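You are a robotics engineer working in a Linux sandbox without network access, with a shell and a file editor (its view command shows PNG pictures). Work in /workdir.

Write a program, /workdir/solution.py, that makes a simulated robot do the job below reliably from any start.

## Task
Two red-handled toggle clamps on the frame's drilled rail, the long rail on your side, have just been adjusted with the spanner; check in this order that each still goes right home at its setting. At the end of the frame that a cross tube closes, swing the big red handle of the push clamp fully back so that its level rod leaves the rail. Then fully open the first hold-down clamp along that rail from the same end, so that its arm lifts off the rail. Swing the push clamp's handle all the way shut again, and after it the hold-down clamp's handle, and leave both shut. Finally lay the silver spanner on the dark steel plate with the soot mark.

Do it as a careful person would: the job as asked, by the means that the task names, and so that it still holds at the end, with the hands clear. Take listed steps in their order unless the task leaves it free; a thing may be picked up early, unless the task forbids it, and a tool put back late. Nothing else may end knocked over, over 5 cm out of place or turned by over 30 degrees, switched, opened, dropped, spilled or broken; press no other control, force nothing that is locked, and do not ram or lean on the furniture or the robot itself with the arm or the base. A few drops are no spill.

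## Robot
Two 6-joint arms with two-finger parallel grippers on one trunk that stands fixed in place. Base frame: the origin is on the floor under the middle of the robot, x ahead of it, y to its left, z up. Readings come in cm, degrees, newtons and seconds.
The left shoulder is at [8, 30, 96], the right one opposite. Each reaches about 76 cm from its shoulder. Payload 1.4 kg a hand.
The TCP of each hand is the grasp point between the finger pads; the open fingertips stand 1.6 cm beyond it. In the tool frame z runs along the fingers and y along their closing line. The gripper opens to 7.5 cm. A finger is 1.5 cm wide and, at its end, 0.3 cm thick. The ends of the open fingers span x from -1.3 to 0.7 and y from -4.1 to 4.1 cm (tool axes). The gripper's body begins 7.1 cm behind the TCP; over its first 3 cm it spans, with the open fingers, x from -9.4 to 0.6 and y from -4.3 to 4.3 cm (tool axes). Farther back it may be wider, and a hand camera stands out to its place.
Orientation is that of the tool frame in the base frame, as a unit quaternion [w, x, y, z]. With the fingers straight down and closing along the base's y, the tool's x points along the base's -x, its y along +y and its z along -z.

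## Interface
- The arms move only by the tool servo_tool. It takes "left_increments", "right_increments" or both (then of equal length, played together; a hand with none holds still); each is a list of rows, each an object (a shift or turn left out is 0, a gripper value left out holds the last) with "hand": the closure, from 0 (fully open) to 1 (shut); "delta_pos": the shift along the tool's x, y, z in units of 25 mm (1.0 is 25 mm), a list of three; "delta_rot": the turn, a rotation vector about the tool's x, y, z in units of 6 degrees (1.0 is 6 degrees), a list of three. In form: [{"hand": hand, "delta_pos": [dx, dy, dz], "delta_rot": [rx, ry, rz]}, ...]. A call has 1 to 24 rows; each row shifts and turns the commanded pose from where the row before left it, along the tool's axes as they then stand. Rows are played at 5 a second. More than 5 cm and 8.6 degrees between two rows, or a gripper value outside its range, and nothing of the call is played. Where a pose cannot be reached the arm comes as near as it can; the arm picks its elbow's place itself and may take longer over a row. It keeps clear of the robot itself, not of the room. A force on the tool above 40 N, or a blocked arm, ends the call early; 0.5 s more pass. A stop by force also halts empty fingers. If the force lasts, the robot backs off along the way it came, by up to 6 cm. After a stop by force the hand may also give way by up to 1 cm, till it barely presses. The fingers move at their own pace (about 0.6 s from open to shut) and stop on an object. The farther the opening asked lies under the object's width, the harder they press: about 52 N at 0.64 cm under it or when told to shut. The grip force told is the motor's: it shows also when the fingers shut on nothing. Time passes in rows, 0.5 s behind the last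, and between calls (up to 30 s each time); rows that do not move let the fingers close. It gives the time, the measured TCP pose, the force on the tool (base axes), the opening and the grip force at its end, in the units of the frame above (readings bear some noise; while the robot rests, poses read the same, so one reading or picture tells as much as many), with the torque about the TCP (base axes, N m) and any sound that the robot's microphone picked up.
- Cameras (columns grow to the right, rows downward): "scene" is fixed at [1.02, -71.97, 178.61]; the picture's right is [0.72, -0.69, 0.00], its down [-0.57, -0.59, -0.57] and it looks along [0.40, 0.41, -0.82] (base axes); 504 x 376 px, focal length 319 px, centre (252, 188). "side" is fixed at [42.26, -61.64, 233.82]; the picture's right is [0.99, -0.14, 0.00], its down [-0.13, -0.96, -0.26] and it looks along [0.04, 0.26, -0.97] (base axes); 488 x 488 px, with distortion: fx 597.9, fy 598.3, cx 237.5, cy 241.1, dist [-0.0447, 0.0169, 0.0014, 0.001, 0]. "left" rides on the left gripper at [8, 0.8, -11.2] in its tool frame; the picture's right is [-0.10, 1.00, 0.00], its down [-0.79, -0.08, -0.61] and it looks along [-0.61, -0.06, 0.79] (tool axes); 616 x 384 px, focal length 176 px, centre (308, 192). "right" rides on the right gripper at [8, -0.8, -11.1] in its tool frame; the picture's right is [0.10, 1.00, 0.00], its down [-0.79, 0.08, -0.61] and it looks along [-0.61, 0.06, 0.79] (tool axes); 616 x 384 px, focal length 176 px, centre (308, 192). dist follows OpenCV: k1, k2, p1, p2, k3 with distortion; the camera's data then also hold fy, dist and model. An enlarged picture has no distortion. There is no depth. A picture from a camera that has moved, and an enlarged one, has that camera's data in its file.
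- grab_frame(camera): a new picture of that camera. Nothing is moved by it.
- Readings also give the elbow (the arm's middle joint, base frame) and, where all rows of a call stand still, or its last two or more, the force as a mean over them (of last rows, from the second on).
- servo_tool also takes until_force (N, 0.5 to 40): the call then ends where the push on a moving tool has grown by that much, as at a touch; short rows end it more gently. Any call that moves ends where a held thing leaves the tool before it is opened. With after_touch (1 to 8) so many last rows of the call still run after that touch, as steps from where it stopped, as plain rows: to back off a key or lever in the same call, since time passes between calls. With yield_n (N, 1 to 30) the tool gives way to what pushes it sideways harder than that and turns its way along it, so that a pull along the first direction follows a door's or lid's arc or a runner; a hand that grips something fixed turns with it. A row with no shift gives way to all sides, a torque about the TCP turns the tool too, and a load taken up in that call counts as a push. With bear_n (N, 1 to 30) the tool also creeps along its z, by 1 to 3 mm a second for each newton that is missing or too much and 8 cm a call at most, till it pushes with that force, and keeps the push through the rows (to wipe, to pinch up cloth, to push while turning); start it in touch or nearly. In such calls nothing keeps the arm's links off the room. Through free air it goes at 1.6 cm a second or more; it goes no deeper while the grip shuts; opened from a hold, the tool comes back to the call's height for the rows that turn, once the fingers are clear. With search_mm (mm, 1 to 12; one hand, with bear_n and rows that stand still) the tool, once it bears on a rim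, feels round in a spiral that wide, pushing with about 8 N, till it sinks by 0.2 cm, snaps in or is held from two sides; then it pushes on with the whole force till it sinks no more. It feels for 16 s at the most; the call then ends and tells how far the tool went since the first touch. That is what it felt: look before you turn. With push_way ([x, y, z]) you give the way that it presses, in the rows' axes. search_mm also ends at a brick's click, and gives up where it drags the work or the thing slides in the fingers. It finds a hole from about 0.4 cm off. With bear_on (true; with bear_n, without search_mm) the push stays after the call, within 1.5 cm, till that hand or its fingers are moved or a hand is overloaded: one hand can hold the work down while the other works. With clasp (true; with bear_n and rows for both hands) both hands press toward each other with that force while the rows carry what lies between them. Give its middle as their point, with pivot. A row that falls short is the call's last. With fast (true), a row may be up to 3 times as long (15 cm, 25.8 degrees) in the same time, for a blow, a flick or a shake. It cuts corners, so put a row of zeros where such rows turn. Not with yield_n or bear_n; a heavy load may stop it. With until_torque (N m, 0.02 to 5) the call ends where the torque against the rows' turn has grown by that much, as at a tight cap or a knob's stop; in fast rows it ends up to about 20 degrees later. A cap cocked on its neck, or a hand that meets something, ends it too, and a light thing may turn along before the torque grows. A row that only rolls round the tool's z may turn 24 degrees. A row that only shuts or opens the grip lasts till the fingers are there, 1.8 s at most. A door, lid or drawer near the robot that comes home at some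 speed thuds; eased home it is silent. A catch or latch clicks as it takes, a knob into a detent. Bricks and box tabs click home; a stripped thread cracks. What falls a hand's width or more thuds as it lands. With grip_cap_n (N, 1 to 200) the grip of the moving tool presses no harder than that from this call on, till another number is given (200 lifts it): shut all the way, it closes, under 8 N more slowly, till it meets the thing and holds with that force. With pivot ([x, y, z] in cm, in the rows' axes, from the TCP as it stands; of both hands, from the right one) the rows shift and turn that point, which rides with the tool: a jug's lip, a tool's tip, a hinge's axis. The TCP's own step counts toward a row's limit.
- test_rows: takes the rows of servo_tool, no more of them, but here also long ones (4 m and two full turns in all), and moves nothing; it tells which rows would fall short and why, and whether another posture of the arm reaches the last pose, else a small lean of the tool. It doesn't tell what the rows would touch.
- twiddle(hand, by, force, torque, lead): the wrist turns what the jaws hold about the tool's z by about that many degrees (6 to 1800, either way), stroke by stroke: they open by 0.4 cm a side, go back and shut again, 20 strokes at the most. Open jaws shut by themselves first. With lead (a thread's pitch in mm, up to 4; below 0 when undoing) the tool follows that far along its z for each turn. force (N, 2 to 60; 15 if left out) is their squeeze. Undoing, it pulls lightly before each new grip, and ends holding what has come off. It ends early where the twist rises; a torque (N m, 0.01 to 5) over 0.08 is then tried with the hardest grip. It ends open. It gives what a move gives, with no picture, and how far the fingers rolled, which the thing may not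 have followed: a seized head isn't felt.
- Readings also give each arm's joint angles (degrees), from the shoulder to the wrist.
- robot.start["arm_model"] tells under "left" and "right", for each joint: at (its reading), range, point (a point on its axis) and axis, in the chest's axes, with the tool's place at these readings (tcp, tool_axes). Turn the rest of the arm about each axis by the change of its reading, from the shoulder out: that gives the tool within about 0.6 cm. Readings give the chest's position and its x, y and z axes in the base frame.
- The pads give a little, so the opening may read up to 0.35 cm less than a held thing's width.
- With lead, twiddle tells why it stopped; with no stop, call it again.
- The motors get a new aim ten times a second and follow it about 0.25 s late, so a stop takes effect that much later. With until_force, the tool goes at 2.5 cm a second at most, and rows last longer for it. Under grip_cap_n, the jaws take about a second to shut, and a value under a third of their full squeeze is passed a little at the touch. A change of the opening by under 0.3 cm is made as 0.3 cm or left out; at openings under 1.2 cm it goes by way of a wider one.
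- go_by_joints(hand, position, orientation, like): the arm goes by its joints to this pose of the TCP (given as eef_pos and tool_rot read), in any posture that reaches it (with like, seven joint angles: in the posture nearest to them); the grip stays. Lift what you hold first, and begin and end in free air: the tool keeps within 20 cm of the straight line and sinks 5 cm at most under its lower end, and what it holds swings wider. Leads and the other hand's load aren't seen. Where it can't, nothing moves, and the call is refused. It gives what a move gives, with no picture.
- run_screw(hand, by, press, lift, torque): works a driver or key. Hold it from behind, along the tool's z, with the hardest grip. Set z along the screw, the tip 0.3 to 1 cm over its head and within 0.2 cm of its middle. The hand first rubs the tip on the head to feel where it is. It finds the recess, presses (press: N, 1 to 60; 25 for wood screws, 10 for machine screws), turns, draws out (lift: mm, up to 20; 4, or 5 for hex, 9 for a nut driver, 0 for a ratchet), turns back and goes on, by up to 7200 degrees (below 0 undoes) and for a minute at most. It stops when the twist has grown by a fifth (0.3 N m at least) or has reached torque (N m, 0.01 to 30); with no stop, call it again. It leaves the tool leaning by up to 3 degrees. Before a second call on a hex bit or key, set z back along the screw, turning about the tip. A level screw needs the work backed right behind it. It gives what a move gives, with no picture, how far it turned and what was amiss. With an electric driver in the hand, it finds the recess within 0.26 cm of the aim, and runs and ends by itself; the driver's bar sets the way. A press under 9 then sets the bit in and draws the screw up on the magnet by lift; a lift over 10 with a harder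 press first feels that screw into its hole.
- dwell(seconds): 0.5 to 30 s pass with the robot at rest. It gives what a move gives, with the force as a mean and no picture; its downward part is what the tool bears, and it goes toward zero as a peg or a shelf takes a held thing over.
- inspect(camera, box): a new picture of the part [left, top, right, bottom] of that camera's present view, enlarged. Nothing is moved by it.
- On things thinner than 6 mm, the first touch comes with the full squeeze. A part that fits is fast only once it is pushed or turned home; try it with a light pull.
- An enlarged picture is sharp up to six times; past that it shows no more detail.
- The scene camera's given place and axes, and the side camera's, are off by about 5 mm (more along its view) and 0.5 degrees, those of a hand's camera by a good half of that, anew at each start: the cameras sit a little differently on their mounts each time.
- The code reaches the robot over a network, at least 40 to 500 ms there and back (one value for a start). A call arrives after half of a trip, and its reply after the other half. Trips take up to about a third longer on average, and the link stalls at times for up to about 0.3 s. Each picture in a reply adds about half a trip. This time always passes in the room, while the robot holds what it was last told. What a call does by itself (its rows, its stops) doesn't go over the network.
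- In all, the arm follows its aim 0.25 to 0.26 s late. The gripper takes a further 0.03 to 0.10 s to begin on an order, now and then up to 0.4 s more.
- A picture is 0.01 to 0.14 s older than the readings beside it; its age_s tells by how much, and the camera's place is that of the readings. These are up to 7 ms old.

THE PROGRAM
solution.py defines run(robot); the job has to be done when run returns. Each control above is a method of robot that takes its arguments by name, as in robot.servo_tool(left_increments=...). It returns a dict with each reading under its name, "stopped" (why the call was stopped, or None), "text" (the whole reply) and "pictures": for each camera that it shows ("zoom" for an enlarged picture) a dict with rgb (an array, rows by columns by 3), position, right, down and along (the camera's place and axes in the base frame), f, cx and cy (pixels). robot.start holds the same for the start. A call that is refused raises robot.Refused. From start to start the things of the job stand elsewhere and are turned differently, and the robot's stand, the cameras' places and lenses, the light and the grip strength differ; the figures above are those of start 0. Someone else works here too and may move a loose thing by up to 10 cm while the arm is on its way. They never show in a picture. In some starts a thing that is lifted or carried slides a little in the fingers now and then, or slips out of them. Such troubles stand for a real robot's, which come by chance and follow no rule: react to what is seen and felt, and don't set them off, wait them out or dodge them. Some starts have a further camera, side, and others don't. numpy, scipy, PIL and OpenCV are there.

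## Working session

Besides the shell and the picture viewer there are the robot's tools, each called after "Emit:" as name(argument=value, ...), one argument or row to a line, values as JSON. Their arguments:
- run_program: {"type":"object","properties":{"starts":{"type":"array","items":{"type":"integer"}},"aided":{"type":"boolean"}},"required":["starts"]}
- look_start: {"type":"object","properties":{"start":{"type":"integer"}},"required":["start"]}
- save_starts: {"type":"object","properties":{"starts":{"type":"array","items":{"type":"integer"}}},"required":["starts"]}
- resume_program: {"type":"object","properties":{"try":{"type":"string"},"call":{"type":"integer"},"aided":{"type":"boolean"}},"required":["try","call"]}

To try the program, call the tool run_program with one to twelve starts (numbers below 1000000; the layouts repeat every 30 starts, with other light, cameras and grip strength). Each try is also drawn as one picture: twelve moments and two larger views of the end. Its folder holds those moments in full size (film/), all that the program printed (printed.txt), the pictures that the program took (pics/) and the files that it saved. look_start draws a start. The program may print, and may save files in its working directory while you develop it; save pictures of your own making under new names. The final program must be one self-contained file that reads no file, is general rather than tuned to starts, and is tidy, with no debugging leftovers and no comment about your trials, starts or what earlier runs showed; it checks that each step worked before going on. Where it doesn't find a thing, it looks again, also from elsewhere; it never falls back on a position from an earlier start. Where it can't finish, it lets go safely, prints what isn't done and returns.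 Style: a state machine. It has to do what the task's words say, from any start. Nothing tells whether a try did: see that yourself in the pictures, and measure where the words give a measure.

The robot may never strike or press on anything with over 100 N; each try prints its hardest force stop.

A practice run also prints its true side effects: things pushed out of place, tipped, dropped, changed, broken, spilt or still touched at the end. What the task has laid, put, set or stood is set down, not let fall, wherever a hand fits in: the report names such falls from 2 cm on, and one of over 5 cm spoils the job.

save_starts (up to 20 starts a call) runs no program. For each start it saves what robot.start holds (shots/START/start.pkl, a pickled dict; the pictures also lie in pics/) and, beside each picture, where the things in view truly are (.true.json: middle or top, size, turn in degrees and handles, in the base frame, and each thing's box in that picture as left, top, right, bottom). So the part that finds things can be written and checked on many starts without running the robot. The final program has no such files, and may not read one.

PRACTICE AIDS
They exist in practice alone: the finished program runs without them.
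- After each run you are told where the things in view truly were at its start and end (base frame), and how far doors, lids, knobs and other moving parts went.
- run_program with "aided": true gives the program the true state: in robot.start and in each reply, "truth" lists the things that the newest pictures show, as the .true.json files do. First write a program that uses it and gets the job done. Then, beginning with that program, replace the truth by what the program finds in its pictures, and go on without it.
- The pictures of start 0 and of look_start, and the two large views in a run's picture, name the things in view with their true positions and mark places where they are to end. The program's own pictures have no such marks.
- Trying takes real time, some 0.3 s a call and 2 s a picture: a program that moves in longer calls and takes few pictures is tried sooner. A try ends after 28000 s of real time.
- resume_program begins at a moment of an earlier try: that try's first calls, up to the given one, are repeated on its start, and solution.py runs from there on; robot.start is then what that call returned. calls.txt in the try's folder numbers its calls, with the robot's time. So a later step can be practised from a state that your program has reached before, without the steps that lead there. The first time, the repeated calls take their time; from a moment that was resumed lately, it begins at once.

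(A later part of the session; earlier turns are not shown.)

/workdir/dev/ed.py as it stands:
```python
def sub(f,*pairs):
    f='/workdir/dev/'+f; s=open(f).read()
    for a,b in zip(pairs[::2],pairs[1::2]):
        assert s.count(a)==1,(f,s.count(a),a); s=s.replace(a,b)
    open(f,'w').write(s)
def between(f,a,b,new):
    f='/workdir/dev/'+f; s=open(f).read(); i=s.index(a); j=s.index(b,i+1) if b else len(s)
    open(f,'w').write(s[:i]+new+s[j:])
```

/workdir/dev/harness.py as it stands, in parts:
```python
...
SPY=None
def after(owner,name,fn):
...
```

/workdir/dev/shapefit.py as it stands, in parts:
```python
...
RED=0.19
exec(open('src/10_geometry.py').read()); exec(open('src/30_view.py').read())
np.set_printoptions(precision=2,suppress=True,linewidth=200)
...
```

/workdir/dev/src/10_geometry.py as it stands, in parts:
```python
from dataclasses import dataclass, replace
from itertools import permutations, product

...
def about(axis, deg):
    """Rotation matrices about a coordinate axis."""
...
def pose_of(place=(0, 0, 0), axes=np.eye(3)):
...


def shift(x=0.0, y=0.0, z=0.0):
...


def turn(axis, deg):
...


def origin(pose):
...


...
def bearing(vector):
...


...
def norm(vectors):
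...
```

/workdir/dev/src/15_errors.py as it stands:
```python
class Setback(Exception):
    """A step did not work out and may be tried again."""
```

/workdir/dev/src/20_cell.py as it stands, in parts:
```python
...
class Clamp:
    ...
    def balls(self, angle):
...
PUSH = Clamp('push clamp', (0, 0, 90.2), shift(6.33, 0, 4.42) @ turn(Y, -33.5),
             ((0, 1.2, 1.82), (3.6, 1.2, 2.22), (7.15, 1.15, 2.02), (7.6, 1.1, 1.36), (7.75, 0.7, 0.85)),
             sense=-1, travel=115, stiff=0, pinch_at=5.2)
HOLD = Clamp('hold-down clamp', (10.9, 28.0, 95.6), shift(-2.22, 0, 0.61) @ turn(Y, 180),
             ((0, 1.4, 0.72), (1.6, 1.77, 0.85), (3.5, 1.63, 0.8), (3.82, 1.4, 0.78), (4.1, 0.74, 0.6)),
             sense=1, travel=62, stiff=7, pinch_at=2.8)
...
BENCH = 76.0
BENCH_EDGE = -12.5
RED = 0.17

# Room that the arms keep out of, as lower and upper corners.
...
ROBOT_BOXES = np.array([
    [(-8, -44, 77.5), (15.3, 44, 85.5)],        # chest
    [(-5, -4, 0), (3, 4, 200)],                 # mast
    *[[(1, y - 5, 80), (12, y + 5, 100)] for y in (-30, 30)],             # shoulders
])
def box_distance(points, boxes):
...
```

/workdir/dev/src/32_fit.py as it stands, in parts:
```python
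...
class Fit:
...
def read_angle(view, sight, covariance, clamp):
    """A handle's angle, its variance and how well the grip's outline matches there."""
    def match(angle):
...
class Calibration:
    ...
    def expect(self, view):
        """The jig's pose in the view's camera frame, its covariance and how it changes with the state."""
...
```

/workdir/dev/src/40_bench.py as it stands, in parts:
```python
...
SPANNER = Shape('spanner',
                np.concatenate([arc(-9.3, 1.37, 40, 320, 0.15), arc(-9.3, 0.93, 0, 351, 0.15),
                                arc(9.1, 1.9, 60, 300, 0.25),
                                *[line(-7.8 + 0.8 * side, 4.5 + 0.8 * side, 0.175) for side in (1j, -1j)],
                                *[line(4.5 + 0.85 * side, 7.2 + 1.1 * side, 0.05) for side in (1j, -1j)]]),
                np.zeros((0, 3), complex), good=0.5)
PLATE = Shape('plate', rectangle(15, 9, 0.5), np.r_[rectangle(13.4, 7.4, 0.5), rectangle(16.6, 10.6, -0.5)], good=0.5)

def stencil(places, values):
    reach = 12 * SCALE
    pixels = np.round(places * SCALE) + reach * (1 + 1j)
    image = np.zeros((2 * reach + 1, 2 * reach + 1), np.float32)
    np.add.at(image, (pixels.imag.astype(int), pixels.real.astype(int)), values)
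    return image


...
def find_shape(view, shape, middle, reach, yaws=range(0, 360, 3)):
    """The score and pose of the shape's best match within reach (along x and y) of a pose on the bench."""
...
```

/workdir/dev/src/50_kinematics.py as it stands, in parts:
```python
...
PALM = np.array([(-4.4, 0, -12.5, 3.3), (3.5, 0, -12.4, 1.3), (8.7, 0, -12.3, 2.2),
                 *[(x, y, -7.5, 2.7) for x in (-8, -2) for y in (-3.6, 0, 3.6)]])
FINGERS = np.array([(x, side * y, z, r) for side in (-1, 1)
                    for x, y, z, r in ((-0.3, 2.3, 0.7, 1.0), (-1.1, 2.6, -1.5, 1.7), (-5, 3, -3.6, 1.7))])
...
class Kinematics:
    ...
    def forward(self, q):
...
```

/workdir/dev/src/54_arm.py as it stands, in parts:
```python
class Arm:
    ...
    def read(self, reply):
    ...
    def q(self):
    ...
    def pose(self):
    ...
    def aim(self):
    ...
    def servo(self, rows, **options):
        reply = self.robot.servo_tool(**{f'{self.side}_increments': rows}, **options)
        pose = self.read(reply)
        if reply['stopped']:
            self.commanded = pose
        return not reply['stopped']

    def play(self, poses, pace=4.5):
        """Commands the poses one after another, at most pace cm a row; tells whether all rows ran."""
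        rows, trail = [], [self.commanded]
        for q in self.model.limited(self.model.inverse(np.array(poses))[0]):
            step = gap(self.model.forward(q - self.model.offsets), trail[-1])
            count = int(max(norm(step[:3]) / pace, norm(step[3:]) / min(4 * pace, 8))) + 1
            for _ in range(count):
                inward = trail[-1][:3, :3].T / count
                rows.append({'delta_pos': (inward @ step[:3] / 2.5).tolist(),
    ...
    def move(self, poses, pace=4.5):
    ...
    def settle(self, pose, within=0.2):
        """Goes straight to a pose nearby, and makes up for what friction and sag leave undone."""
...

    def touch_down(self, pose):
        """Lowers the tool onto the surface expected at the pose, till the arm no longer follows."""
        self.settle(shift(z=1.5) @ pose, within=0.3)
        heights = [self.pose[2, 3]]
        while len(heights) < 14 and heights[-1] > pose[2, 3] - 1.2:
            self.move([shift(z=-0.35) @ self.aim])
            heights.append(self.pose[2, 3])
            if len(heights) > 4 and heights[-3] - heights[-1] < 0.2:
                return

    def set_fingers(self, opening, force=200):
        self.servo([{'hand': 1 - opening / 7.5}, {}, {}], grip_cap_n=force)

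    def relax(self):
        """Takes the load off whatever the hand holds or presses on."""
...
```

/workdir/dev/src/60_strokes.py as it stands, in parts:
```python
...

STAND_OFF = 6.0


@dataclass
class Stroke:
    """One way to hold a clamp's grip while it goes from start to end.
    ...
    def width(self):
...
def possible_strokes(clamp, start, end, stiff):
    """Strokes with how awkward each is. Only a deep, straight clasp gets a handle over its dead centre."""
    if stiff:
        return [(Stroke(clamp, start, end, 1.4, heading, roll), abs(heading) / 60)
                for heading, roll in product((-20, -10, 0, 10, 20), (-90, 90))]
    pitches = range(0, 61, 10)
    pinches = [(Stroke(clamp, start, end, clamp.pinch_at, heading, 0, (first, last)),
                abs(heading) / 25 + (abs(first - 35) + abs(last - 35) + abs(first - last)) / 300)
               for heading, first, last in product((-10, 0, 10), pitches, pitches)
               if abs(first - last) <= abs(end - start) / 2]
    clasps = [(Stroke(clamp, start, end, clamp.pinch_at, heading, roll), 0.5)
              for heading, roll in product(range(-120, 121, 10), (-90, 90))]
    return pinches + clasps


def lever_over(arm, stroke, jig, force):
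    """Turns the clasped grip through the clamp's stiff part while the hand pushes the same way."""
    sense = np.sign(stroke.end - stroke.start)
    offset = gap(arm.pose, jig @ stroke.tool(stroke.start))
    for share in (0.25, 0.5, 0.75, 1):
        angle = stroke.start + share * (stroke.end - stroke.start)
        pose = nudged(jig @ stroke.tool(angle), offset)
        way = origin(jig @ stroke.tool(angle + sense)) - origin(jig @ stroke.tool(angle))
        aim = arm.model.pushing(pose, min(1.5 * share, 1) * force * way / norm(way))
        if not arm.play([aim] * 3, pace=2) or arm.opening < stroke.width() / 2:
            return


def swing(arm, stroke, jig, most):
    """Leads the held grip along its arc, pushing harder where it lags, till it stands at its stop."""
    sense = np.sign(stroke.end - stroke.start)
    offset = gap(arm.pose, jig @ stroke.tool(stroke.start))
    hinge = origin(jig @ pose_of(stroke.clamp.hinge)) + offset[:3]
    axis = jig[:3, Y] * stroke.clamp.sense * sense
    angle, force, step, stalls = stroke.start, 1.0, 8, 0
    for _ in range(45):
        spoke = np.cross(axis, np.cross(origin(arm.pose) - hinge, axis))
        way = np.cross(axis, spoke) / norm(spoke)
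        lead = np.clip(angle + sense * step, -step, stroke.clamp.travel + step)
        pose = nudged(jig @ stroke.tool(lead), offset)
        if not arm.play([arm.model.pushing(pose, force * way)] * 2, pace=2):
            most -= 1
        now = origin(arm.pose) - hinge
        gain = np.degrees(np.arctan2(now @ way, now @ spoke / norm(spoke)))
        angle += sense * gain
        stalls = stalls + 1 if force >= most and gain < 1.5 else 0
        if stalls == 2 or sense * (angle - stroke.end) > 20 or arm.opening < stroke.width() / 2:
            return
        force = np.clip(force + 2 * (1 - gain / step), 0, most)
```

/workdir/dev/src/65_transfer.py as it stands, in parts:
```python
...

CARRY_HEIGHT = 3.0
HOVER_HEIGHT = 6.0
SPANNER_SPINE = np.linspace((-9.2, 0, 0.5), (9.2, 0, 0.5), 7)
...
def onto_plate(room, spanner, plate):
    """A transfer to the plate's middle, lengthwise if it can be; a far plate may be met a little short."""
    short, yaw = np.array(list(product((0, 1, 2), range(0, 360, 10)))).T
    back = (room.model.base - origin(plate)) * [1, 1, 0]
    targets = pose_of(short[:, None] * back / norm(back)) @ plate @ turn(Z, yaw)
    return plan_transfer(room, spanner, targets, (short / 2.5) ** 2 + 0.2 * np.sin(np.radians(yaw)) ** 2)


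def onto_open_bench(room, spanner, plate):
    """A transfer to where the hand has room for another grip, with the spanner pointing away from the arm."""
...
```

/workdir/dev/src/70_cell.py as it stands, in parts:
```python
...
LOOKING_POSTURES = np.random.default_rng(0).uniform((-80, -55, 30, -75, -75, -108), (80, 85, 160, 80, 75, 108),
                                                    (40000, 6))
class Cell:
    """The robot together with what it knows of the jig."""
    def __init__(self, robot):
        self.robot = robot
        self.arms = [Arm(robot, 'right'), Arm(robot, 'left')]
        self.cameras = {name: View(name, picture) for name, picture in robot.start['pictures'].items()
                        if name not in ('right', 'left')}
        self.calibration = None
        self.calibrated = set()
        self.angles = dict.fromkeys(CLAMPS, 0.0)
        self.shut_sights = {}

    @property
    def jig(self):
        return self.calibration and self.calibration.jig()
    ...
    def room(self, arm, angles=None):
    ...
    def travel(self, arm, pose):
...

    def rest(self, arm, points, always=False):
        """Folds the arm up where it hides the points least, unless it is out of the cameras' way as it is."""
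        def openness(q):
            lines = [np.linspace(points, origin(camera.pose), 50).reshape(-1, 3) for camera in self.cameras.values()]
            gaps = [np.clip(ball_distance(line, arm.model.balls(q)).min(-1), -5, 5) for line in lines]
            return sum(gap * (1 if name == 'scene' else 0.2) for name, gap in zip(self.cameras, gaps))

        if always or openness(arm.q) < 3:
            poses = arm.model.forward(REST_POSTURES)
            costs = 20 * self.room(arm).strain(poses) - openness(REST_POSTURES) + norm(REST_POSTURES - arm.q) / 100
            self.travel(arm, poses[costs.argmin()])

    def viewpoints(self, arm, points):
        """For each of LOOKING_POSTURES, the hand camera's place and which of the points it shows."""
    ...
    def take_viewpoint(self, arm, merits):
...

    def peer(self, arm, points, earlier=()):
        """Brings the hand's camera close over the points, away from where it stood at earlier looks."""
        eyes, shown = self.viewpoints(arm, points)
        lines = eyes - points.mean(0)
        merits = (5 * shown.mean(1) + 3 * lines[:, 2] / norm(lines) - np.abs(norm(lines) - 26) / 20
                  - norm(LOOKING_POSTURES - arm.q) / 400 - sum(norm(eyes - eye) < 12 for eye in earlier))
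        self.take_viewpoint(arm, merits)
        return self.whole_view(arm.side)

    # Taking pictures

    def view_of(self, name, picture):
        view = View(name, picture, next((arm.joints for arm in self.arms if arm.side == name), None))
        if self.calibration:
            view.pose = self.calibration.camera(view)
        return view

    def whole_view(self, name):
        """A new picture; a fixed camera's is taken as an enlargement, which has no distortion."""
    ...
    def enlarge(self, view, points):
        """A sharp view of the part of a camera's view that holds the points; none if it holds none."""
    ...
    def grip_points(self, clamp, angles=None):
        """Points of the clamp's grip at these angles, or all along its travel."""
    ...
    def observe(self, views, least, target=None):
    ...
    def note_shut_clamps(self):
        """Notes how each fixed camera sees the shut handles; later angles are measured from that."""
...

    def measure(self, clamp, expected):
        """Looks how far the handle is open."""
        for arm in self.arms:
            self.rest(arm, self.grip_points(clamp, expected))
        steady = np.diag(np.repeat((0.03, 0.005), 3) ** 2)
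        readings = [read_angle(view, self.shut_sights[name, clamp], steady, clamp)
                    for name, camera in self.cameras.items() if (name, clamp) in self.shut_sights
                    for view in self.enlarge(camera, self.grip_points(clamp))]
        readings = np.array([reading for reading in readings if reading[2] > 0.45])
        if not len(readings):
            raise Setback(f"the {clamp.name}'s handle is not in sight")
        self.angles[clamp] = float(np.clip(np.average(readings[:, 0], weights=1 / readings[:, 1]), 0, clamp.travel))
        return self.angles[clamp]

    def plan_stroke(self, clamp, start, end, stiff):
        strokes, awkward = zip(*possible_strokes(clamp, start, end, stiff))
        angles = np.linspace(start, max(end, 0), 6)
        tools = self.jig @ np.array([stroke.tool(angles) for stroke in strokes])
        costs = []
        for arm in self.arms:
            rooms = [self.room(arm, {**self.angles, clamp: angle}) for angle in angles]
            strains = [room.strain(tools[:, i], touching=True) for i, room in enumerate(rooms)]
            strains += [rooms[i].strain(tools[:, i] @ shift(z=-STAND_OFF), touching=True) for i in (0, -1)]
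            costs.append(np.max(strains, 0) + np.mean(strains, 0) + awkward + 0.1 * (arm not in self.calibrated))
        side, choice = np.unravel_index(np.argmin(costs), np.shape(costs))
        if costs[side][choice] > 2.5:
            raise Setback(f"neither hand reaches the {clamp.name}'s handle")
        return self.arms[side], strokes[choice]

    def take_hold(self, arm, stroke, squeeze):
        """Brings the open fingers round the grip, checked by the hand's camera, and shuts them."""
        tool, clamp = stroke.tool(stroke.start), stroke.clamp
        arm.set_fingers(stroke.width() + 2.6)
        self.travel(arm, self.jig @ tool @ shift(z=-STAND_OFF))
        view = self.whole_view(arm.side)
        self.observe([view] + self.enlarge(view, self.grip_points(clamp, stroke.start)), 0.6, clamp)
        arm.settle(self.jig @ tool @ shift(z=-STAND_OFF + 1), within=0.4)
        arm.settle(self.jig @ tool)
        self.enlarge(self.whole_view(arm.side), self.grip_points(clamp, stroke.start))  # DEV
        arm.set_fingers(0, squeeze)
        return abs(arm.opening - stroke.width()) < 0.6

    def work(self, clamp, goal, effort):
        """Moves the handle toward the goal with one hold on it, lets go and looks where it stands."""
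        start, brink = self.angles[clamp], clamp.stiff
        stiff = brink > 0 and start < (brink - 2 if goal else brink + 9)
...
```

```bash
cd /workdir/dev; python3 - <<'E'
from ed import *
sub('src/54_arm.py',
"""        pose = self.read(reply)
        if reply['stopped']:
            self.commanded = pose
        return not reply['stopped']
""",
"""        pose = self.read(reply)
        cut_short = 'out of reach' in reply['text']
        if not reply['stopped'] and not cut_short:
            return True
        self.commanded = pose
        if not reply['stopped']:
            # Only a stop makes the commanded pose the measured one; here it has to be asked for.
            with suppress(self.robot.Refused):
                self.read(self.robot.go_by_joints(hand=self.side, position=reply[f'{self.side}_eef_pos'],
                                                  orientation=reply[f'{self.side}_tool_rot'],
                                                  like=reply[f'{self.side}_joint angles']))
        return False
""")
between('src/54_arm.py','    def touch_down','    def set_fingers','''    def touch_down(self, pose):
        """Lowers the tool onto the surface expected at the pose, till the soft arm stays well above its aim."""
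        self.settle(shift(z=1.5) @ pose, within=0.3)
        for _ in range(14):
            self.move([shift(z=-0.4) @ self.aim])
            if self.pose[2, 3] - self.aim[2, 3] > 1.3 or self.pose[2, 3] < pose[2, 3] - 1.5:
                return

''')
sub('src/10_geometry.py','from dataclasses import','from collections import Counter\nfrom contextlib import suppress\nfrom dataclasses import','from itertools import permutations','from enum import Enum\nfrom itertools import permutations')
between('src/60_strokes.py','    pitches = range(0, 61, 10)','def lever_over','''    pitches = range(0, 61, 10)
    return [(Stroke(clamp, start, end, clamp.pinch_at * lever, heading, 0, (first, last)),
             1 - lever + abs(heading) / 25 + (abs(first - 35) + abs(last - 35) + abs(first - last)) / 300)
            for lever, heading, first, last in product((1, 0.75, 0.55), (-20, -10, 0, 10, 20), pitches, pitches)
            if abs(first - last) <= abs(end - start) / 2]


''')
sub('src/70_cell.py',
"        self.enlarge(self.whole_view(arm.side), self.grip_points(clamp, stroke.start))  # DEV\n","",
"        return abs(arm.opening - stroke.width()) < 0.6\n","        return -0.4 < arm.opening - stroke.width() < (0.3 if stroke.roll else 0.6)\n",
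"    def rest(self, arm, points, always=False):",
'''    def lift(self, arm):
        """Takes the hand clear of the robot's body, then straight up to the height of the clamps."""
        hand = arm.model.balls(arm.q)[-len(PALM) - len(FINGERS):]
        cramp = max(3 - (box_distance(hand[:, :3], ROBOT_BOXES) - hand[:, 3]).min(), 0)
        clear = pose_of(cramp * about(Z, arm.q[0])[:, X]) @ arm.pose
        arm.play([clear, shift(z=max(99 - clear[2, 3], 0)) @ clear])

    def rest(self, arm, points, always=False):''')
between('src/70_cell.py','    def measure(','    def plan_stroke','''    def look_from_the_side(self, arm, clamp):
        """Reads the handle's angle with the hand's camera, from along the line of its hinge."""
        points = self.grip_points(clamp)
        eyes, shown = self.viewpoints(arm, points)
        lines = eyes - points.mean(0)
        self.take_viewpoint(arm, 5 * shown.mean(1) + 3 * np.abs(lines @ self.jig[:3, Y]) / norm(lines)
                            - np.abs(norm(lines) - 20) / 20 - self.staleness(eyes, clamp))
        whole = self.whole_view(arm.side)
        self.eyes[clamp].append(origin(whole.pose))
        return [read_angle(view, *self.calibration.expect(view)[:2], clamp) for view in self.enlarge(whole, points)]

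    def measure(self, arm, clamp, expected):
        """Looks how far the handle is open: with the fixed cameras, and with the hand's if they leave doubt."""
        for each in self.arms:
            self.rest(each, self.grip_points(clamp, expected))
        steady = np.diag(np.repeat((0.03, 0.005), 3) ** 2)
        readings = [read_angle(view, self.shut_sights[name, clamp], steady, clamp)
                    for name, camera in self.cameras.items() if (name, clamp) in self.shut_sights
                    for view in self.enlarge(camera, self.grip_points(clamp))]
        for _ in range(3):
            if not any(match > 0.6 and variance < 4 for _, variance, match in readings):
                readings += self.look_from_the_side(arm, clamp)
        angles, variances, matches = np.reshape(readings, (-1, 3)).T
        if not any(matches > 0.45):
            raise Setback(f"the {clamp.name}'s handle is not in sight")
        trusted = matches > max(0.45, matches.max() - 0.25)
        self.angles[clamp] = float(np.clip(np.average(angles, weights=trusted / variances), 0, clamp.travel))

    def bench_guesses(self, arm, shape, hint):
        """Where to look for a thing: where it was last, where the fixed cameras show it, then all along the bench."""
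        if hint is not None:
            yield hint
        middle = self.jig @ shift(*SIDE_BENCH, BENCH)
        stations = middle @ shift(SIDE_BENCH_REACH[0] * np.array([0, -0.6, 0.6]))
        self.rest(arm, origin(stations))
        found = [find_shape(view, shape, middle, SIDE_BENCH_REACH) for camera in self.cameras.values()
                 for view in self.enlarge(camera, patch(middle, np.add(SIDE_BENCH_REACH, 4)))]
        yield from (pose for _, pose in sorted(found, key=lambda match: -match[0]))
        yield from np.r_[stations, stations]

    def locate(self, arm, shape, hint=None):
        """The thing's pose on the bench, as the hand's camera sees it from close above."""
        self.eyes[shape].clear()
        for guess in self.bench_guesses(arm, shape, hint):
            for _ in range(2):
                middle = pose_of((*origin(guess)[:2], BENCH), self.jig[:3, :3])
                whole = self.peer(arm, patch(middle, (10, 10)), shape)
                view, = self.enlarge(whole, patch(middle, (16, 16))) or [whole]
                score, guess = find_shape(view, shape, middle, (13, 13))
                if score < shape.good:
                    break
                if norm(origin(guess - middle)) < 5:
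                    return guess
        raise Setback(f'the {shape.name} is not in sight')

    # Working a clamp

''')
between('src/70_cell.py','    def peer(','    # Taking pictures','''    def staleness(self, eyes, thing):
        """For each place, how often the thing has been looked at from near there."""
        return sum(norm(eyes - eye) < 12 for eye in self.eyes[thing][-4:])

    def peer(self, arm, points, thing):
        """A view from close over the points, from a fresh place."""
        eyes, shown = self.viewpoints(arm, points)
        lines = eyes - points.mean(0)
        self.take_viewpoint(arm, 5 * shown.mean(1) + 3 * lines[:, 2] / norm(lines) - np.abs(norm(lines) - 26) / 20
                            - norm(LOOKING_POSTURES - arm.q) / 400 - self.staleness(eyes, thing))
        view = self.whole_view(arm.side)
        self.eyes[thing].append(origin(view.pose))
        return view

''')
sub('src/70_cell.py',"        self.shut_sights = {}\n","        self.shut_sights = {}\n        self.eyes = defaultdict(list)\n        self.efforts = Counter()\n")
sub('src/10_geometry.py','import Counter','import Counter, defaultdict')
between('src/70_cell.py','    def work(',None,'''    def work(self, clamp, goal):
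        """Moves the handle toward the goal with one hold on it, lets go and looks where it stands.

        Tells whether the hand pushed the handle till it went no farther.
        """
        start, brink = self.angles[clamp], clamp.stiff
        stiff = brink > 0 and start < (brink - 2 if goal else brink + 9)
        effort = min(self.efforts[clamp, goal, stiff], 3)
        end = goal if not stiff else brink + 11 + 2 * effort if goal else -10 - 2 * effort
        arm, stroke = self.plan_stroke(clamp, start, end, stiff)
        self.calibrate(arm)
        self.approach(arm, stroke)
        stalled = False
        try:
            if self.take_hold(arm, stroke, 200 if stiff else 32 + 6 * effort):
                self.efforts[clamp, goal, stiff] += 1
                if stiff:
                    lever_over(arm, stroke, self.jig, 7 + 2 * effort)
                else:
                    stalled = swing(arm, stroke, self.jig, 8 + effort)
        finally:
            arm.relax()
            arm.set_fingers(stroke.width() + FINGER_PLAY)
            arm.move([arm.pose @ shift(z=-STAND_OFF)], pace=1.5)
        self.measure(arm, clamp, max(end, 0))
        return stalled


''')
between('src/70_cell.py','    def take_hold(','    def work(','''    def approach(self, arm, stroke):
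        """Brings the open fingers before the grip and takes a last look at it."""
        arm.set_fingers(stroke.width() + FINGER_PLAY)
        self.travel(arm, self.jig @ stroke.tool(stroke.start) @ shift(z=-STAND_OFF))
        view = self.whole_view(arm.side)
        self.observe([view] + self.enlarge(view, self.grip_points(stroke.clamp, stroke.start)), 0.6, stroke.clamp)

    def take_hold(self, arm, stroke, squeeze):
        """Shuts the fingers round the grip; tells whether they hold something of its width."""
        tool = self.jig @ stroke.tool(stroke.start)
        arm.settle(tool @ shift(z=-STAND_OFF + 1), within=0.4)
        arm.settle(tool)
        arm.set_fingers(0, squeeze)
        return -0.4 < arm.opening - stroke.width() < (0.3 if stroke.roll else 0.6)

''')
sub('src/60_strokes.py','STAND_OFF = 6.0\n','STAND_OFF = 6.0\nFINGER_PLAY = 2.6\n',
'pushing harder where it lags, till it stands at its stop."""','pushing harder where it lags; tells whether it came to a stand."""',
"""arm.opening < stroke.width() / 2:
            return
        force = np.clip(force + 2 * (1 - gain / step), 0, most)
""","""arm.opening < stroke.width() / 2:
            break
        force = np.clip(force + 2 * (1 - gain / step), 0, most)
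    return stalls == 2
""")
sub('src/20_cell.py','BENCH_EDGE = -12.5\n','BENCH_EDGE = -12.5\nSIDE_BENCH, SIDE_BENCH_REACH = (-13, -24), (37, 15)\n')
sub('src/40_bench.py','def stencil(','''def patch(middle, reach):
    """Nine points that span the bench round a pose."""
    return carry(middle, np.array(list(product((-1, 0, 1), (-1, 0, 1), (0,)))) * [*reach, 0])


def stencil(''')
sub('src/65_transfer.py',"@ plate @ turn(Z, yaw)","@ plate @ shift(z=PLATE_THICKNESS) @ turn(Z, yaw)","CARRY_HEIGHT = 3.0\n","PLATE_THICKNESS = 0.4\nCARRY_HEIGHT = 3.0\n")
open('src/65_transfer.py','a').write('''def next_transfer(room, spanner, plate):
    """Straight to the plate, unless that is so strained that changing grip on the way is easier."""
    direct = onto_plate(room, spanner, plate)
    if direct and direct.cost < 1:
        return direct
    first = onto_open_bench(room, spanner, plate)
    second = first and onto_plate(room, first.way[-1], plate)
    if second and (not direct or max(first.cost, second.cost) + 0.5 < direct.cost):
        return first
    if not direct:
        raise Setback('the hand cannot bring the spanner to the plate')
    return direct


''')
E
cat > src/00_about.py <<'E'
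"""Checks two toggle clamps of a welding jig, then lays the spanner on the sooty plate.

The jig is found by its red grips, which also serve to calibrate the cameras and the arms. Each handle
is led along its arc till it stands, and its angle is then measured in a picture. The spanner and the
plate are found by their outlines. Job, at the end, is the state machine that runs it all.
"""
E
cat > src/90_job.py <<'E'
# ---------------------------------------------------------------------------------------------
# The job
# ---------------------------------------------------------------------------------------------

class State(Enum):
    RAISE_ARMS = 'raising the arms'
    FIND_JIG = 'finding the clamps'
    CALIBRATE = 'calibrating the cameras'
    OPEN_PUSH = 'opening the push clamp'
    OPEN_HOLD = 'opening the hold-down clamp'
    SHUT_PUSH = 'shutting the push clamp'
    SHUT_HOLD = 'shutting the hold-down clamp'
    SURVEY_BENCH = 'finding the spanner and the plate'
    PICK_UP = 'picking up the spanner'
    CARRY = 'carrying the spanner'
    SET_DOWN = 'laying the spanner on the plate'
    RETIRE = 'taking the hands away'
    GIVE_UP = 'giving up'
    DONE = 'done'


STEPS = (State.OPEN_PUSH, State.OPEN_HOLD, State.SHUT_PUSH, State.SHUT_HOLD, State.SET_DOWN, State.RETIRE)
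MOST_VISITS = 9
AHEAD = np.linspace((60, -35, 95), (60, 35, 95), 5)
SHANK_WIDTHS = 1.1, 2.6


class Job:
    """Each state is a method of its name that returns the next state. After a setback it is entered again."""

    def __init__(self, robot):
        self.robot, self.cell = robot, Cell(robot)
        self.arm = self.cell.arms[0]
        self.visits, self.finished = Counter(), set()
        self.spanner = self.plate = self.transfer = None

    def run(self):
        state = State.RAISE_ARMS
        while state is not State.DONE:
            self.visits[state] += 1
            if self.visits[state] > MOST_VISITS:
                state = State.GIVE_UP
            try:
                state = getattr(self, state.name.lower())()
            except (Setback, self.robot.Refused) as trouble:
                print(f'While {state.value}: {trouble}')

    def raise_arms(self):
        for arm in self.cell.arms:
            self.cell.lift(arm)
        for arm in self.cell.arms:
            self.cell.rest(arm, AHEAD, always=True)
        return State.FIND_JIG

    def find_jig(self):
        """At each further look the arms swing aside and their cameras help."""
        cell, again = self.cell, self.visits[State.FIND_JIG] - 1
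        views = []
        for arm in cell.arms if again else ():
            yaw = (0, 60, 30, -20)[again % 4] * np.sign(arm.model.base[1])
            cell.travel(arm, arm.model.forward(np.array([yaw, -25, 95, 70, 0, 0])))
            views.append(cell.whole_view(arm.side))
        if not cell.find_jig([cell.whole_view(name) for name in cell.cameras] + views):
            raise Setback('no pattern of red grips is in sight')
        bench = origin(cell.jig @ shift(*SIDE_BENCH, BENCH))
        self.arm = min(cell.arms, key=lambda arm: norm(arm.model.base - bench))
        return State.CALIBRATE

    def calibrate(self):
        self.cell.calibrate(self.arm)
        self.cell.note_shut_clamps()
        return State.OPEN_PUSH

    def move_handle(self, clamp, goal, state, following):
        """An open handle, which is harder to measure, may read a little short if it was felt to meet its stop."""
        stalled = self.cell.work(clamp, goal)
        if abs(self.cell.angles[clamp] - goal) > (3 + self.visits[state] if stalled and goal else 3):
            return state
        self.finished.add(state)
        return following

    def open_push(self):
        return self.move_handle(PUSH, PUSH.travel, State.OPEN_PUSH, State.OPEN_HOLD)

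    def open_hold(self):
        return self.move_handle(HOLD, HOLD.travel, State.OPEN_HOLD, State.SHUT_PUSH)

    def shut_push(self):
        return self.move_handle(PUSH, 0, State.SHUT_PUSH, State.SHUT_HOLD)

    def shut_hold(self):
        return self.move_handle(HOLD, 0, State.SHUT_HOLD, State.SURVEY_BENCH)

    def survey_bench(self):
        """Plans the spanner's next move, or finds that it lies well on the plate."""
        self.plate = self.cell.locate(self.arm, PLATE, self.plate)
        self.spanner = self.cell.locate(self.arm, SPANNER, self.spanner)
        along, across, _ = origin(np.linalg.inv(self.plate) @ self.spanner)
        if np.hypot(along / 3, across / 2) < 1:
            self.finished.add(State.SET_DOWN)
            return State.RETIRE
        self.transfer = next_transfer(self.cell.room(self.arm), self.spanner, self.plate)
        return State.PICK_UP

    def still_there(self, shape, pose):
        """Whether the hand's camera, as it stands, shows the thing where it was found."""
        score, _ = find_shape(self.cell.whole_view(self.arm.side), shape, pose, (1, 1), yaws=(-3, 0, 3))
        return score > 0.6 * shape.good

    def holds_spanner(self):
        return SHANK_WIDTHS[0] < self.arm.opening < SHANK_WIDTHS[1]

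    def let_go(self):
        arm = self.arm
        arm.relax()
        arm.set_fingers(4.5)
        arm.move([shift(z=1.5) @ arm.pose, shift(z=3) @ arm.pose @ shift(z=-3)], pace=1.2)

    def pick_up(self):
        arm, way = self.arm, self.transfer.way @ self.transfer.grip
        arm.set_fingers(4.5)
        self.cell.travel(arm, shift(z=HOVER_HEIGHT) @ way[0])
        if not self.still_there(SPANNER, self.spanner):
            return State.SURVEY_BENCH
        arm.touch_down(way[0])
        arm.set_fingers(0)
        if self.holds_spanner():
            return State.CARRY
        self.let_go()
        return State.SURVEY_BENCH

    def carry(self):
        """If the hand is stopped on its way, the spanner is put down where it is."""
        arm, way = self.arm, self.transfer.way @ self.transfer.grip
        arrived = arm.play(way[1:-1], pace=1.5)
        if not arrived:
            spanner = arm.pose @ np.linalg.inv(self.transfer.grip)
            self.transfer.way[-1] = shift(*origin(spanner)[:2], BENCH) @ turn(Z, bearing(spanner[:3, X]))
        self.spanner = self.transfer.way[-1]
        return State.SET_DOWN

    def set_down(self):
        if self.arm.opening > 0.3:
            self.arm.touch_down(self.spanner @ self.transfer.grip)
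        self.let_go()
        return State.SURVEY_BENCH

    def retire(self):
        for arm in self.cell.arms:
            self.cell.rest(arm, AHEAD, always=True)
        print('Both clamps were opened fully and are shut again; the spanner lies on the plate.')
        return State.DONE

    def give_up(self):
        for arm in self.cell.arms:
            with suppress(Setback, self.robot.Refused):
                arm.set_fingers(4.5)
                self.cell.rest(arm, AHEAD, always=True)
        print('Not done:', '; '.join(step.value for step in STEPS if step not in self.finished))
        return State.DONE


def run(robot):
    Job(robot).run()
E
cat >> harness.py <<'E'
def _tp(shape):
    t=SPY.T.get('spanner' if shape is SPANNER else 'wide test plate')
    return (t['centre'],t['yaw'],t.get('tilt')) if t else ''
after(None,'find_shape',lambda r,v,sh,*a,**k:print(f'  [{SPY.n}] find {sh.name} {v.name} {r[0]:.2f}',origin(r[1])[:2].round(1),round(float(bearing(r[1][:3,0]))),_tp(sh)))
def _nt(t,room,sp,pl):
    g=t.grip; print(f'[{SPY.n}] t{SPY.t:.0f} transfer c{t.cost:.2f} lean',np.degrees(np.arccos(-g[2,2])).round(),'off',origin(g@shift(.2,0,1.6))[0].round(1),'to',origin(t.way[-1]).round(1),bearing(t.way[-1][:3,0]).round())
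after(None,'next_transfer',_nt)
def _st(tag):
    def f(r,job):
        a=job.arm; print(f'[{SPY.n}] {tag}>{r.name}',origin(a.pose@shift(.2,0,1.6)).round(1),'w',a.opening,_tp(SPANNER))
    return f
for _n in ('pick_up','carry','set_down'): after(Job,_n,_st(_n))
after(Arm,'touch_down',lambda r,a,p:print(f'  [{SPY.n}] touch',origin(a.pose-p).round(1),[e['read'][a.side+'_eef_pos'][2] for e in SPY.log[-5:]],_tp(SPANNER)))
E
./build.sh dev; python3 tp.py 5 21 25 0
```

```text
1421 ../solution.py
5 [57.  4.] r h0 r0 (20, 20) 10/1.1 | r h0 r-90  27/0.7 | l h0 r0 (40, 40) 44/2.4 | r h0 r0 (20, 20) 10/1.1 | l h0 r0 (40, 40) 44/2.4 | r h0 r-90  27/0.7 2.0
21 [64.  4.] r h0 r0 (0, 0) 15/0.5 | r h0 r90  25/0.7 | l h0 r0 (40, 40) 46/2.4 | r h0 r0 (0, 0) 15/0.5 | l h0 r0 (40, 40) 46/2.4 | r h0 r-90  27/0.7 1.5
25 [ 48. -23.] r h0 r0 (30, 30) 27/2.5 | r h0 r-90  27/0.7 | r h0 r0 (30, 30) 24/2.4 | r h0 r0 (30, 30) 27/2.5 | r h0 r0 (30, 30) 24/2.4 | r h0 r-90  27/0.7 2.2
0 [ 58. -33.] r h0 r0 (30, 30) 42/2.5 | r h0 r90  19/0.7 | r h0 r0 (20, 20) 36/2.4 | r h0 r0 (30, 30) 42/2.5 | r h0 r0 (20, 20) 36/2.4 | r h0 r90  24/0.7 1.6
```

Emit:
run_program(
  starts=[25,26,3,8],
  aided=true,
)

```text
start 25: the program ran to its end; ended at 371 s after 240 calls; force stops 0; side effects: none; picture: runs/016_start25/film.png
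truly, at the start (base frame, cm): near push clamp middle [55.7, -22.6, 95.4], turned to -0.0 degrees (shut 0.0, open 115.0); drilled rail near clamp middle [56.3, 5.4, 96.2], turned to -0.0 degrees (shut 0.0, open 62.0); spanner middle [19.0, -42.7, 76.5], turned 122.0 degrees; wide test plate middle [39.2, -46.1, 76.2], turned 36.0 degrees; tape measure middle [2.5, -45.5, 79.3], turned -6.0 degrees; degreaser spray trigger middle [3.1, -53.5, 94.0], turned to -0.0 degrees (shut 0.0, open 20.0); rubber mallet middle [22.0, -61.0, 78.9], turned 0.0 degrees; far push clamp middle [55.7, 29.8, 95.4], turned to -0.0 degrees (shut 0.0, open 115.0); anti-spatter spray trigger middle [-4.9, -45.7, 94.0], turned to -0.0 degrees (shut 0.0, open 20.0); degreaser spray middle [0.0, -53.5, 87.2], turned 180.0 degrees; far push clamp plunger middle [58.4, 29.8, 91.2], slid to 0.04 (shut 0.0, open 3.0); near push clamp plunger middle [58.4, -22.6, 91.2], slid to 0.04 (shut 0.0, open 3.0); anti-spatter spray middle [-8.0, -45.6, 87.2], turned 178.0 degrees; long flat bar middle [49.0, -61.0, 76.3], turned -3.0 degrees; paint marker middle [23.0, -71.0, 76.9], turned 10.0 degrees; drilled rail far clamp middle [56.3, 55.6, 96.2], turned to -0.0 degrees (shut 0.0, open 62.0)
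truly, at the end (base frame, cm): near push clamp middle [55.7, -22.6, 95.4], turned to -0.0 degrees (shut 0.0, open 115.0); drilled rail near clamp middle [56.3, 5.4, 96.2], turned to -0.0 degrees (shut 0.0, open 62.0); spanner middle [38.5, -46.5, 76.8], turned -151.0 degrees; wide test plate middle [39.2, -46.1, 76.2], turned 36.0 degrees; far push clamp middle [55.7, 29.8, 95.4], turned to -0.0 degrees (shut 0.0, open 115.0); far push clamp plunger middle [58.4, 29.8, 91.2], slid to 0.04 (shut 0.0, open 3.0); near push clamp plunger middle [58.4, -22.6, 91.2], slid to 0.04 (shut 0.0, open 3.0); drilled rail far clamp middle [56.3, 55.6, 96.2], turned to -0.0 degrees (shut 0.0, open 62.0); drilled rail near clamp bar middle [65.1, 5.4, 96.2], turned to 0.0 degrees (shut 0.0, open 90.0); drilled rail far clamp bar middle [65.4, 55.6, 96.7], turned to 0.0 degrees (shut 0.0, open 90.0); drilled steel rail middle [66.6, 50.6, 91.0], turned 0.0 degrees
truly, parts that move: near push clamp turns from 0 (shut) to 115 (open) degrees: -0 at the start, -0 to 115 on the way, -0 at the end; drilled rail near clamp turns from 0 (shut) to 62 (open) degrees: -0 at the start, -0 to 62 on the way, -0 at the end; degreaser spray trigger turns from 0 (shut) to 20 (open) degrees: -0 at the start, -0 to -0 on the way, -0 at the end; far push clamp turns from 0 (shut) to 115 (open) degrees: -0 at the start, -0 to -0 on the way, -0 at the end; anti-spatter spray trigger turns from 0 (shut) to 20 (open) degrees: -0 at the start, -0 to -0 on the way, -0 at the end; far push clamp plunger slides from 0 (shut) to 30 (open) mm: 0.4 at the start, 0.4 to 0.4 on the way, 0.4 at the end; near push clamp plunger slides from 0 (shut) to 30 (open) mm: 0.4 at the start, 0.4 to 30 on the way, 0.4 at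 the end; drilled rail far clamp turns from 0 (shut) to 62 (open) degrees: -0 at the start, -0 to -0 on the way, -0 at the end

start 26: the program ran to its end; ended at 451 s after 271 calls; force stops 0; side effects: none; picture: runs/016_start26/film.png
truly, at the start (base frame, cm): near push clamp middle [69.5, 9.3, 95.4], turned to -0.0 degrees (shut 0.0, open 115.0); drilled rail near clamp middle [50.1, 29.5, 96.2], turned to -0.0 degrees (shut 0.0, open 62.0); spanner middle [53.7, -35.7, 76.4], turned 127.0 degrees; wide test plate middle [75.0, -13.3, 76.2], turned -135.0 degrees; tape measure middle [46.7, -42.4, 79.3], turned 75.0 degrees; far push clamp middle [32.4, 46.3, 95.4], turned to -0.0 degrees (shut 0.0, open 115.0); far push clamp plunger middle [34.4, 48.2, 91.2], slid to 0.04 (shut 0.0, open 3.0); anti-spatter spray trigger middle [40.9, -48.1, 94.0], turned to -0.0 degrees (shut 0.0, open 20.0); anti-spatter spray middle [39.6, -50.9, 87.2], turned -115.0 degrees; degreaser spray trigger middle [54.1, -49.8, 94.0], turned to -0.0 degrees (shut 0.0, open 20.0); degreaser spray middle [52.0, -52.0, 87.2], turned -135.0 degrees; drilled rail near clamp bar middle [56.4, 35.7, 96.2], turned to 0.0 degrees (shut 0.0, open 90.0); plain cross tube middle [48.6, 62.5, 91.0], turned 45.0 degrees; cross tube clamp bar middle [47.2, 64.2, 96.2], turned to 0.0 degrees (shut 0.0, open 90.0); drilled steel rail middle [25.5, 68.7, 91.0], turned 45.0 degrees; drilled rail far clamp middle [14.6, 65.0, 96.2], turned to -0.0 degrees (shut 0.0, open 62.0)
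truly, at the end (base frame, cm): near push clamp middle [58.8, -1.5, 95.2], turned to 112.3 degrees (shut 0.0, open 115.0); drilled rail near clamp middle [51.6, 30.9, 98.4], turned to 62.0 degrees (shut 0.0, open 62.0); spanner middle [53.7, -35.7, 76.4], turned 127.0 degrees; wide test plate middle [75.0, -13.3, 76.2], turned -135.0 degrees
truly, parts that move: near push clamp turns from 0 (shut) to 115 (open) degrees: -0 at the start, -0 to 115 on the way, 112.3 at the end; drilled rail near clamp turns from 0 (shut) to 62 (open) degrees: -0 at the start, -0 to 62 on the way, 62 at the end; far push clamp turns from 0 (shut) to 115 (open) degrees: -0 at the start, -0 to -0 on the way, -0 at the end; far push clamp plunger slides from 0 (shut) to 30 (open) mm: 0.4 at the start, 0.4 to 0.4 on the way, 0.4 at the end; anti-spatter spray trigger turns from 0 (shut) to 20 (open) degrees: -0 at the start, -0 to -0 on the way, -0 at the end; degreaser spray trigger turns from 0 (shut) to 20 (open) degrees: -0 at the start, -0 to -0 on the way, -0 at the end; drilled rail near clamp bar turns from 0 (shut) to 90 (open) degrees: 0 at the start, 0 to 90 on the way, 90 at the end; cross tube clamp bar turns from 0 (shut) to 90 (open) degrees: 0 at the start, 0 to 0 on the way, 0 at the end

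start 3: the program ran to its end; ended at 404 s after 244 calls; force stops 0; side effects: none; picture: runs/016_start3/film.png
truly, at the start (base frame, cm): near push clamp middle [60.7, -27.6, 95.4], turned to -0.0 degrees (shut 0.0, open 115.0); drilled rail near clamp middle [61.3, 0.4, 96.2], turned to -0.0 degrees (shut 0.0, open 62.0); spanner middle [29.8, -47.8, 76.3], turned -66.0 degrees; wide test plate middle [57.6, -52.6, 76.2], turned -91.0 degrees; far push clamp middle [60.7, 24.8, 95.4], turned to -0.0 degrees (shut 0.0, open 115.0); near push clamp plunger middle [63.4, -27.6, 91.2], slid to 0.04 (shut 0.0, open 3.0); far push clamp plunger middle [63.4, 24.8, 91.2], slid to 0.04 (shut 0.0, open 3.0); drilled rail far clamp middle [61.3, 50.6, 96.2], turned to -0.0 degrees (shut 0.0, open 62.0); drilled steel rail middle [71.6, 45.5, 91.0], turned 0.0 degrees; tape measure middle [8.0, -48.0, 79.3], turned 30.0 degrees; drilled rail far clamp bar middle [70.4, 50.6, 96.7], turned to 0.0 degrees (shut 0.0, open 90.0); rubber mallet middle [27.0, -66.0, 78.9], turned 0.0 degrees; long flat bar middle [54.0, -66.0, 76.3], turned -3.0 degrees; degreaser spray trigger middle [8.1, -58.5, 94.0], turned to -0.0 degrees (shut 0.0, open 20.0); drilled rail near clamp bar middle [70.1, 0.4, 96.2], turned to 0.0 degrees (shut 0.0, open 90.0); anti-spatter spray trigger middle [-0.1, -48.0, 94.0], turned to -0.0 degrees (shut 0.0, open 20.0)
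truly, at the end (base frame, cm): near push clamp middle [60.7, -27.6, 95.4], turned to -0.0 degrees (shut 0.0, open 115.0); drilled rail near clamp middle [61.3, 0.4, 96.2], turned to -0.0 degrees (shut 0.0, open 62.0); spanner middle [57.9, -52.7, 76.9], turned -69.0 degrees; wide test plate middle [57.6, -52.6, 76.2], turned -91.0 degrees; degreaser spray trigger middle [8.1, -58.5, 94.0], turned to -0.0 degrees (shut 0.0, open 20.0); far push clamp middle [60.7, 24.8, 95.4], turned to -0.0 degrees (shut 0.0, open 115.0); anti-spatter spray trigger middle [-0.1, -48.0, 94.0], turned to -0.0 degrees (shut 0.0, open 20.0); far push clamp plunger middle [63.4, 24.8, 91.2], slid to 0.04 (shut 0.0, open 3.0); drilled rail far clamp middle [61.3, 50.6, 96.2], turned to -0.0 degrees (shut 0.0, open 62.0); degreaser spray middle [5.0, -58.5, 87.2], turned -180.0 degrees; tape measure middle [8.0, -48.0, 79.3], turned 30.0 degrees; rubber mallet middle [27.0, -66.0, 78.9], turned 0.0 degrees; anti-spatter spray middle [-3.0, -49.0, 87.2], turned -160.0 degrees
truly, parts that move: near push clamp turns from 0 (shut) to 115 (open) degrees: -0 at the start, -0 to 115 on the way, -0 at the end; drilled rail near clamp turns from 0 (shut) to 62 (open) degrees: -0 at the start, -0 to 62 on the way, -0 at the end; far push clamp turns from 0 (shut) to 115 (open) degrees: -0 at the start, -0 to -0 on the way, -0 at the end; near push clamp plunger slides from 0 (shut) to 30 (open) mm: 0.4 at the start, 0.4 to 30 on the way, 0.4 at the end; far push clamp plunger slides from 0 (shut) to 30 (open) mm: 0.4 at the start, 0.4 to 0.4 on the way, 0.4 at the end; drilled rail far clamp turns from 0 (shut) to 62 (open) degrees: -0 at the start, -0 to -0 on the way, -0 at the end; drilled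 rail far clamp bar turns from 0 (shut) to 90 (open) degrees: 0 at the start, 0 to 0 on the way, 0 at the end; degreaser spray trigger turns from 0 (shut) to 20 (open) degrees: -0 at the start, -0 to -0 on the way, -0 at the end

start 8: the program ran to its end; ended at 385 s after 250 calls; force stops 0; side effects: none; picture: runs/016_start8/film.png
truly, at the start (base frame, cm): near push clamp middle [65.7, -27.6, 95.4], turned to -0.0 degrees (shut 0.0, open 115.0); drilled rail near clamp middle [66.3, 0.4, 96.2], turned to -0.0 degrees (shut 0.0, open 62.0); spanner middle [48.7, -48.6, 76.5], turned 119.0 degrees; wide test plate middle [65.2, -44.1, 76.2], turned -91.0 degrees; far push clamp middle [65.7, 24.8, 95.4], turned to -0.0 degrees (shut 0.0, open 115.0); near push clamp plunger middle [68.4, -27.6, 91.2], slid to 0.04 (shut 0.0, open 3.0); far push clamp plunger middle [68.4, 24.8, 91.2], slid to 0.04 (shut 0.0, open 3.0); tape measure middle [13.0, -48.0, 79.3], turned 30.0 degrees; drilled rail far clamp middle [66.3, 50.6, 96.2], turned to -0.0 degrees (shut 0.0, open 62.0); rubber mallet middle [32.0, -66.0, 78.9], turned 0.0 degrees; degreaser spray trigger middle [13.1, -58.5, 94.0], turned to -0.0 degrees (shut 0.0, open 20.0); anti-spatter spray trigger middle [4.9, -48.0, 94.0], turned to -0.0 degrees (shut 0.0, open 20.0); drilled steel rail middle [76.6, 45.5, 91.0], turned 0.0 degrees; drilled rail far clamp bar middle [75.4, 50.6, 96.7], turned to 0.0 degrees (shut 0.0, open 90.0); degreaser spray middle [10.0, -58.5, 87.2], turned -180.0 degrees; long flat bar middle [59.0, -66.0, 76.3], turned -3.0 degrees
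truly, at the end (base frame, cm): near push clamp middle [65.7, -27.6, 95.4], turned to -0.0 degrees (shut 0.0, open 115.0); drilled rail near clamp middle [66.3, 0.4, 96.2], turned to -0.0 degrees (shut 0.0, open 62.0); spanner middle [65.4, -44.1, 76.7], turned 150.0 degrees; wide test plate middle [65.2, -44.1, 76.2], turned -91.0 degrees; far push clamp middle [65.7, 24.8, 95.4], turned to -0.0 degrees (shut 0.0, open 115.0); anti-spatter spray trigger middle [4.9, -48.0, 94.0], turned to -0.0 degrees (shut 0.0, open 20.0); degreaser spray trigger middle [13.1, -58.5, 94.0], turned to -0.0 degrees (shut 0.0, open 20.0); near push clamp plunger middle [68.4, -27.6, 91.2], slid to 0.04 (shut 0.0, open 3.0); far push clamp plunger middle [68.4, 24.8, 91.2], slid to 0.04 (shut 0.0, open 3.0); drilled rail far clamp middle [66.3, 50.6, 96.2], turned to -0.0 degrees (shut 0.0, open 62.0); tape measure middle [13.0, -48.0, 79.3], turned 30.0 degrees
truly, parts that move: near push clamp turns from 0 (shut) to 115 (open) degrees: -0 at the start, -0 to 115 on the way, -0 at the end; drilled rail near clamp turns from 0 (shut) to 62 (open) degrees: -0 at the start, -0 to 62 on the way, -0 at the end; far push clamp turns from 0 (shut) to 115 (open) degrees: -0 at the start, -0 to -0 on the way, -0 at the end; near push clamp plunger slides from 0 (shut) to 30 (open) mm: 0.4 at the start, 0.4 to 30 on the way, 0.4 at the end; far push clamp plunger slides from 0 (shut) to 30 (open) mm: 0.4 at the start, 0.4 to 0.4 on the way, 0.4 at the end; drilled rail far clamp turns from 0 (shut) to 62 (open) degrees: -0 at the start, -0 to -0 on the way, -0 at the end; degreaser spray trigger turns from 0 (shut) to 20 (open) degrees: -0 at the start, -0 to -0 on the way, -0 at the end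; anti-spatter spray trigger turns from 0 (shut) to 20 (open) degrees: -0 at the start, -0 to -0 on the way, -0 at the end
```

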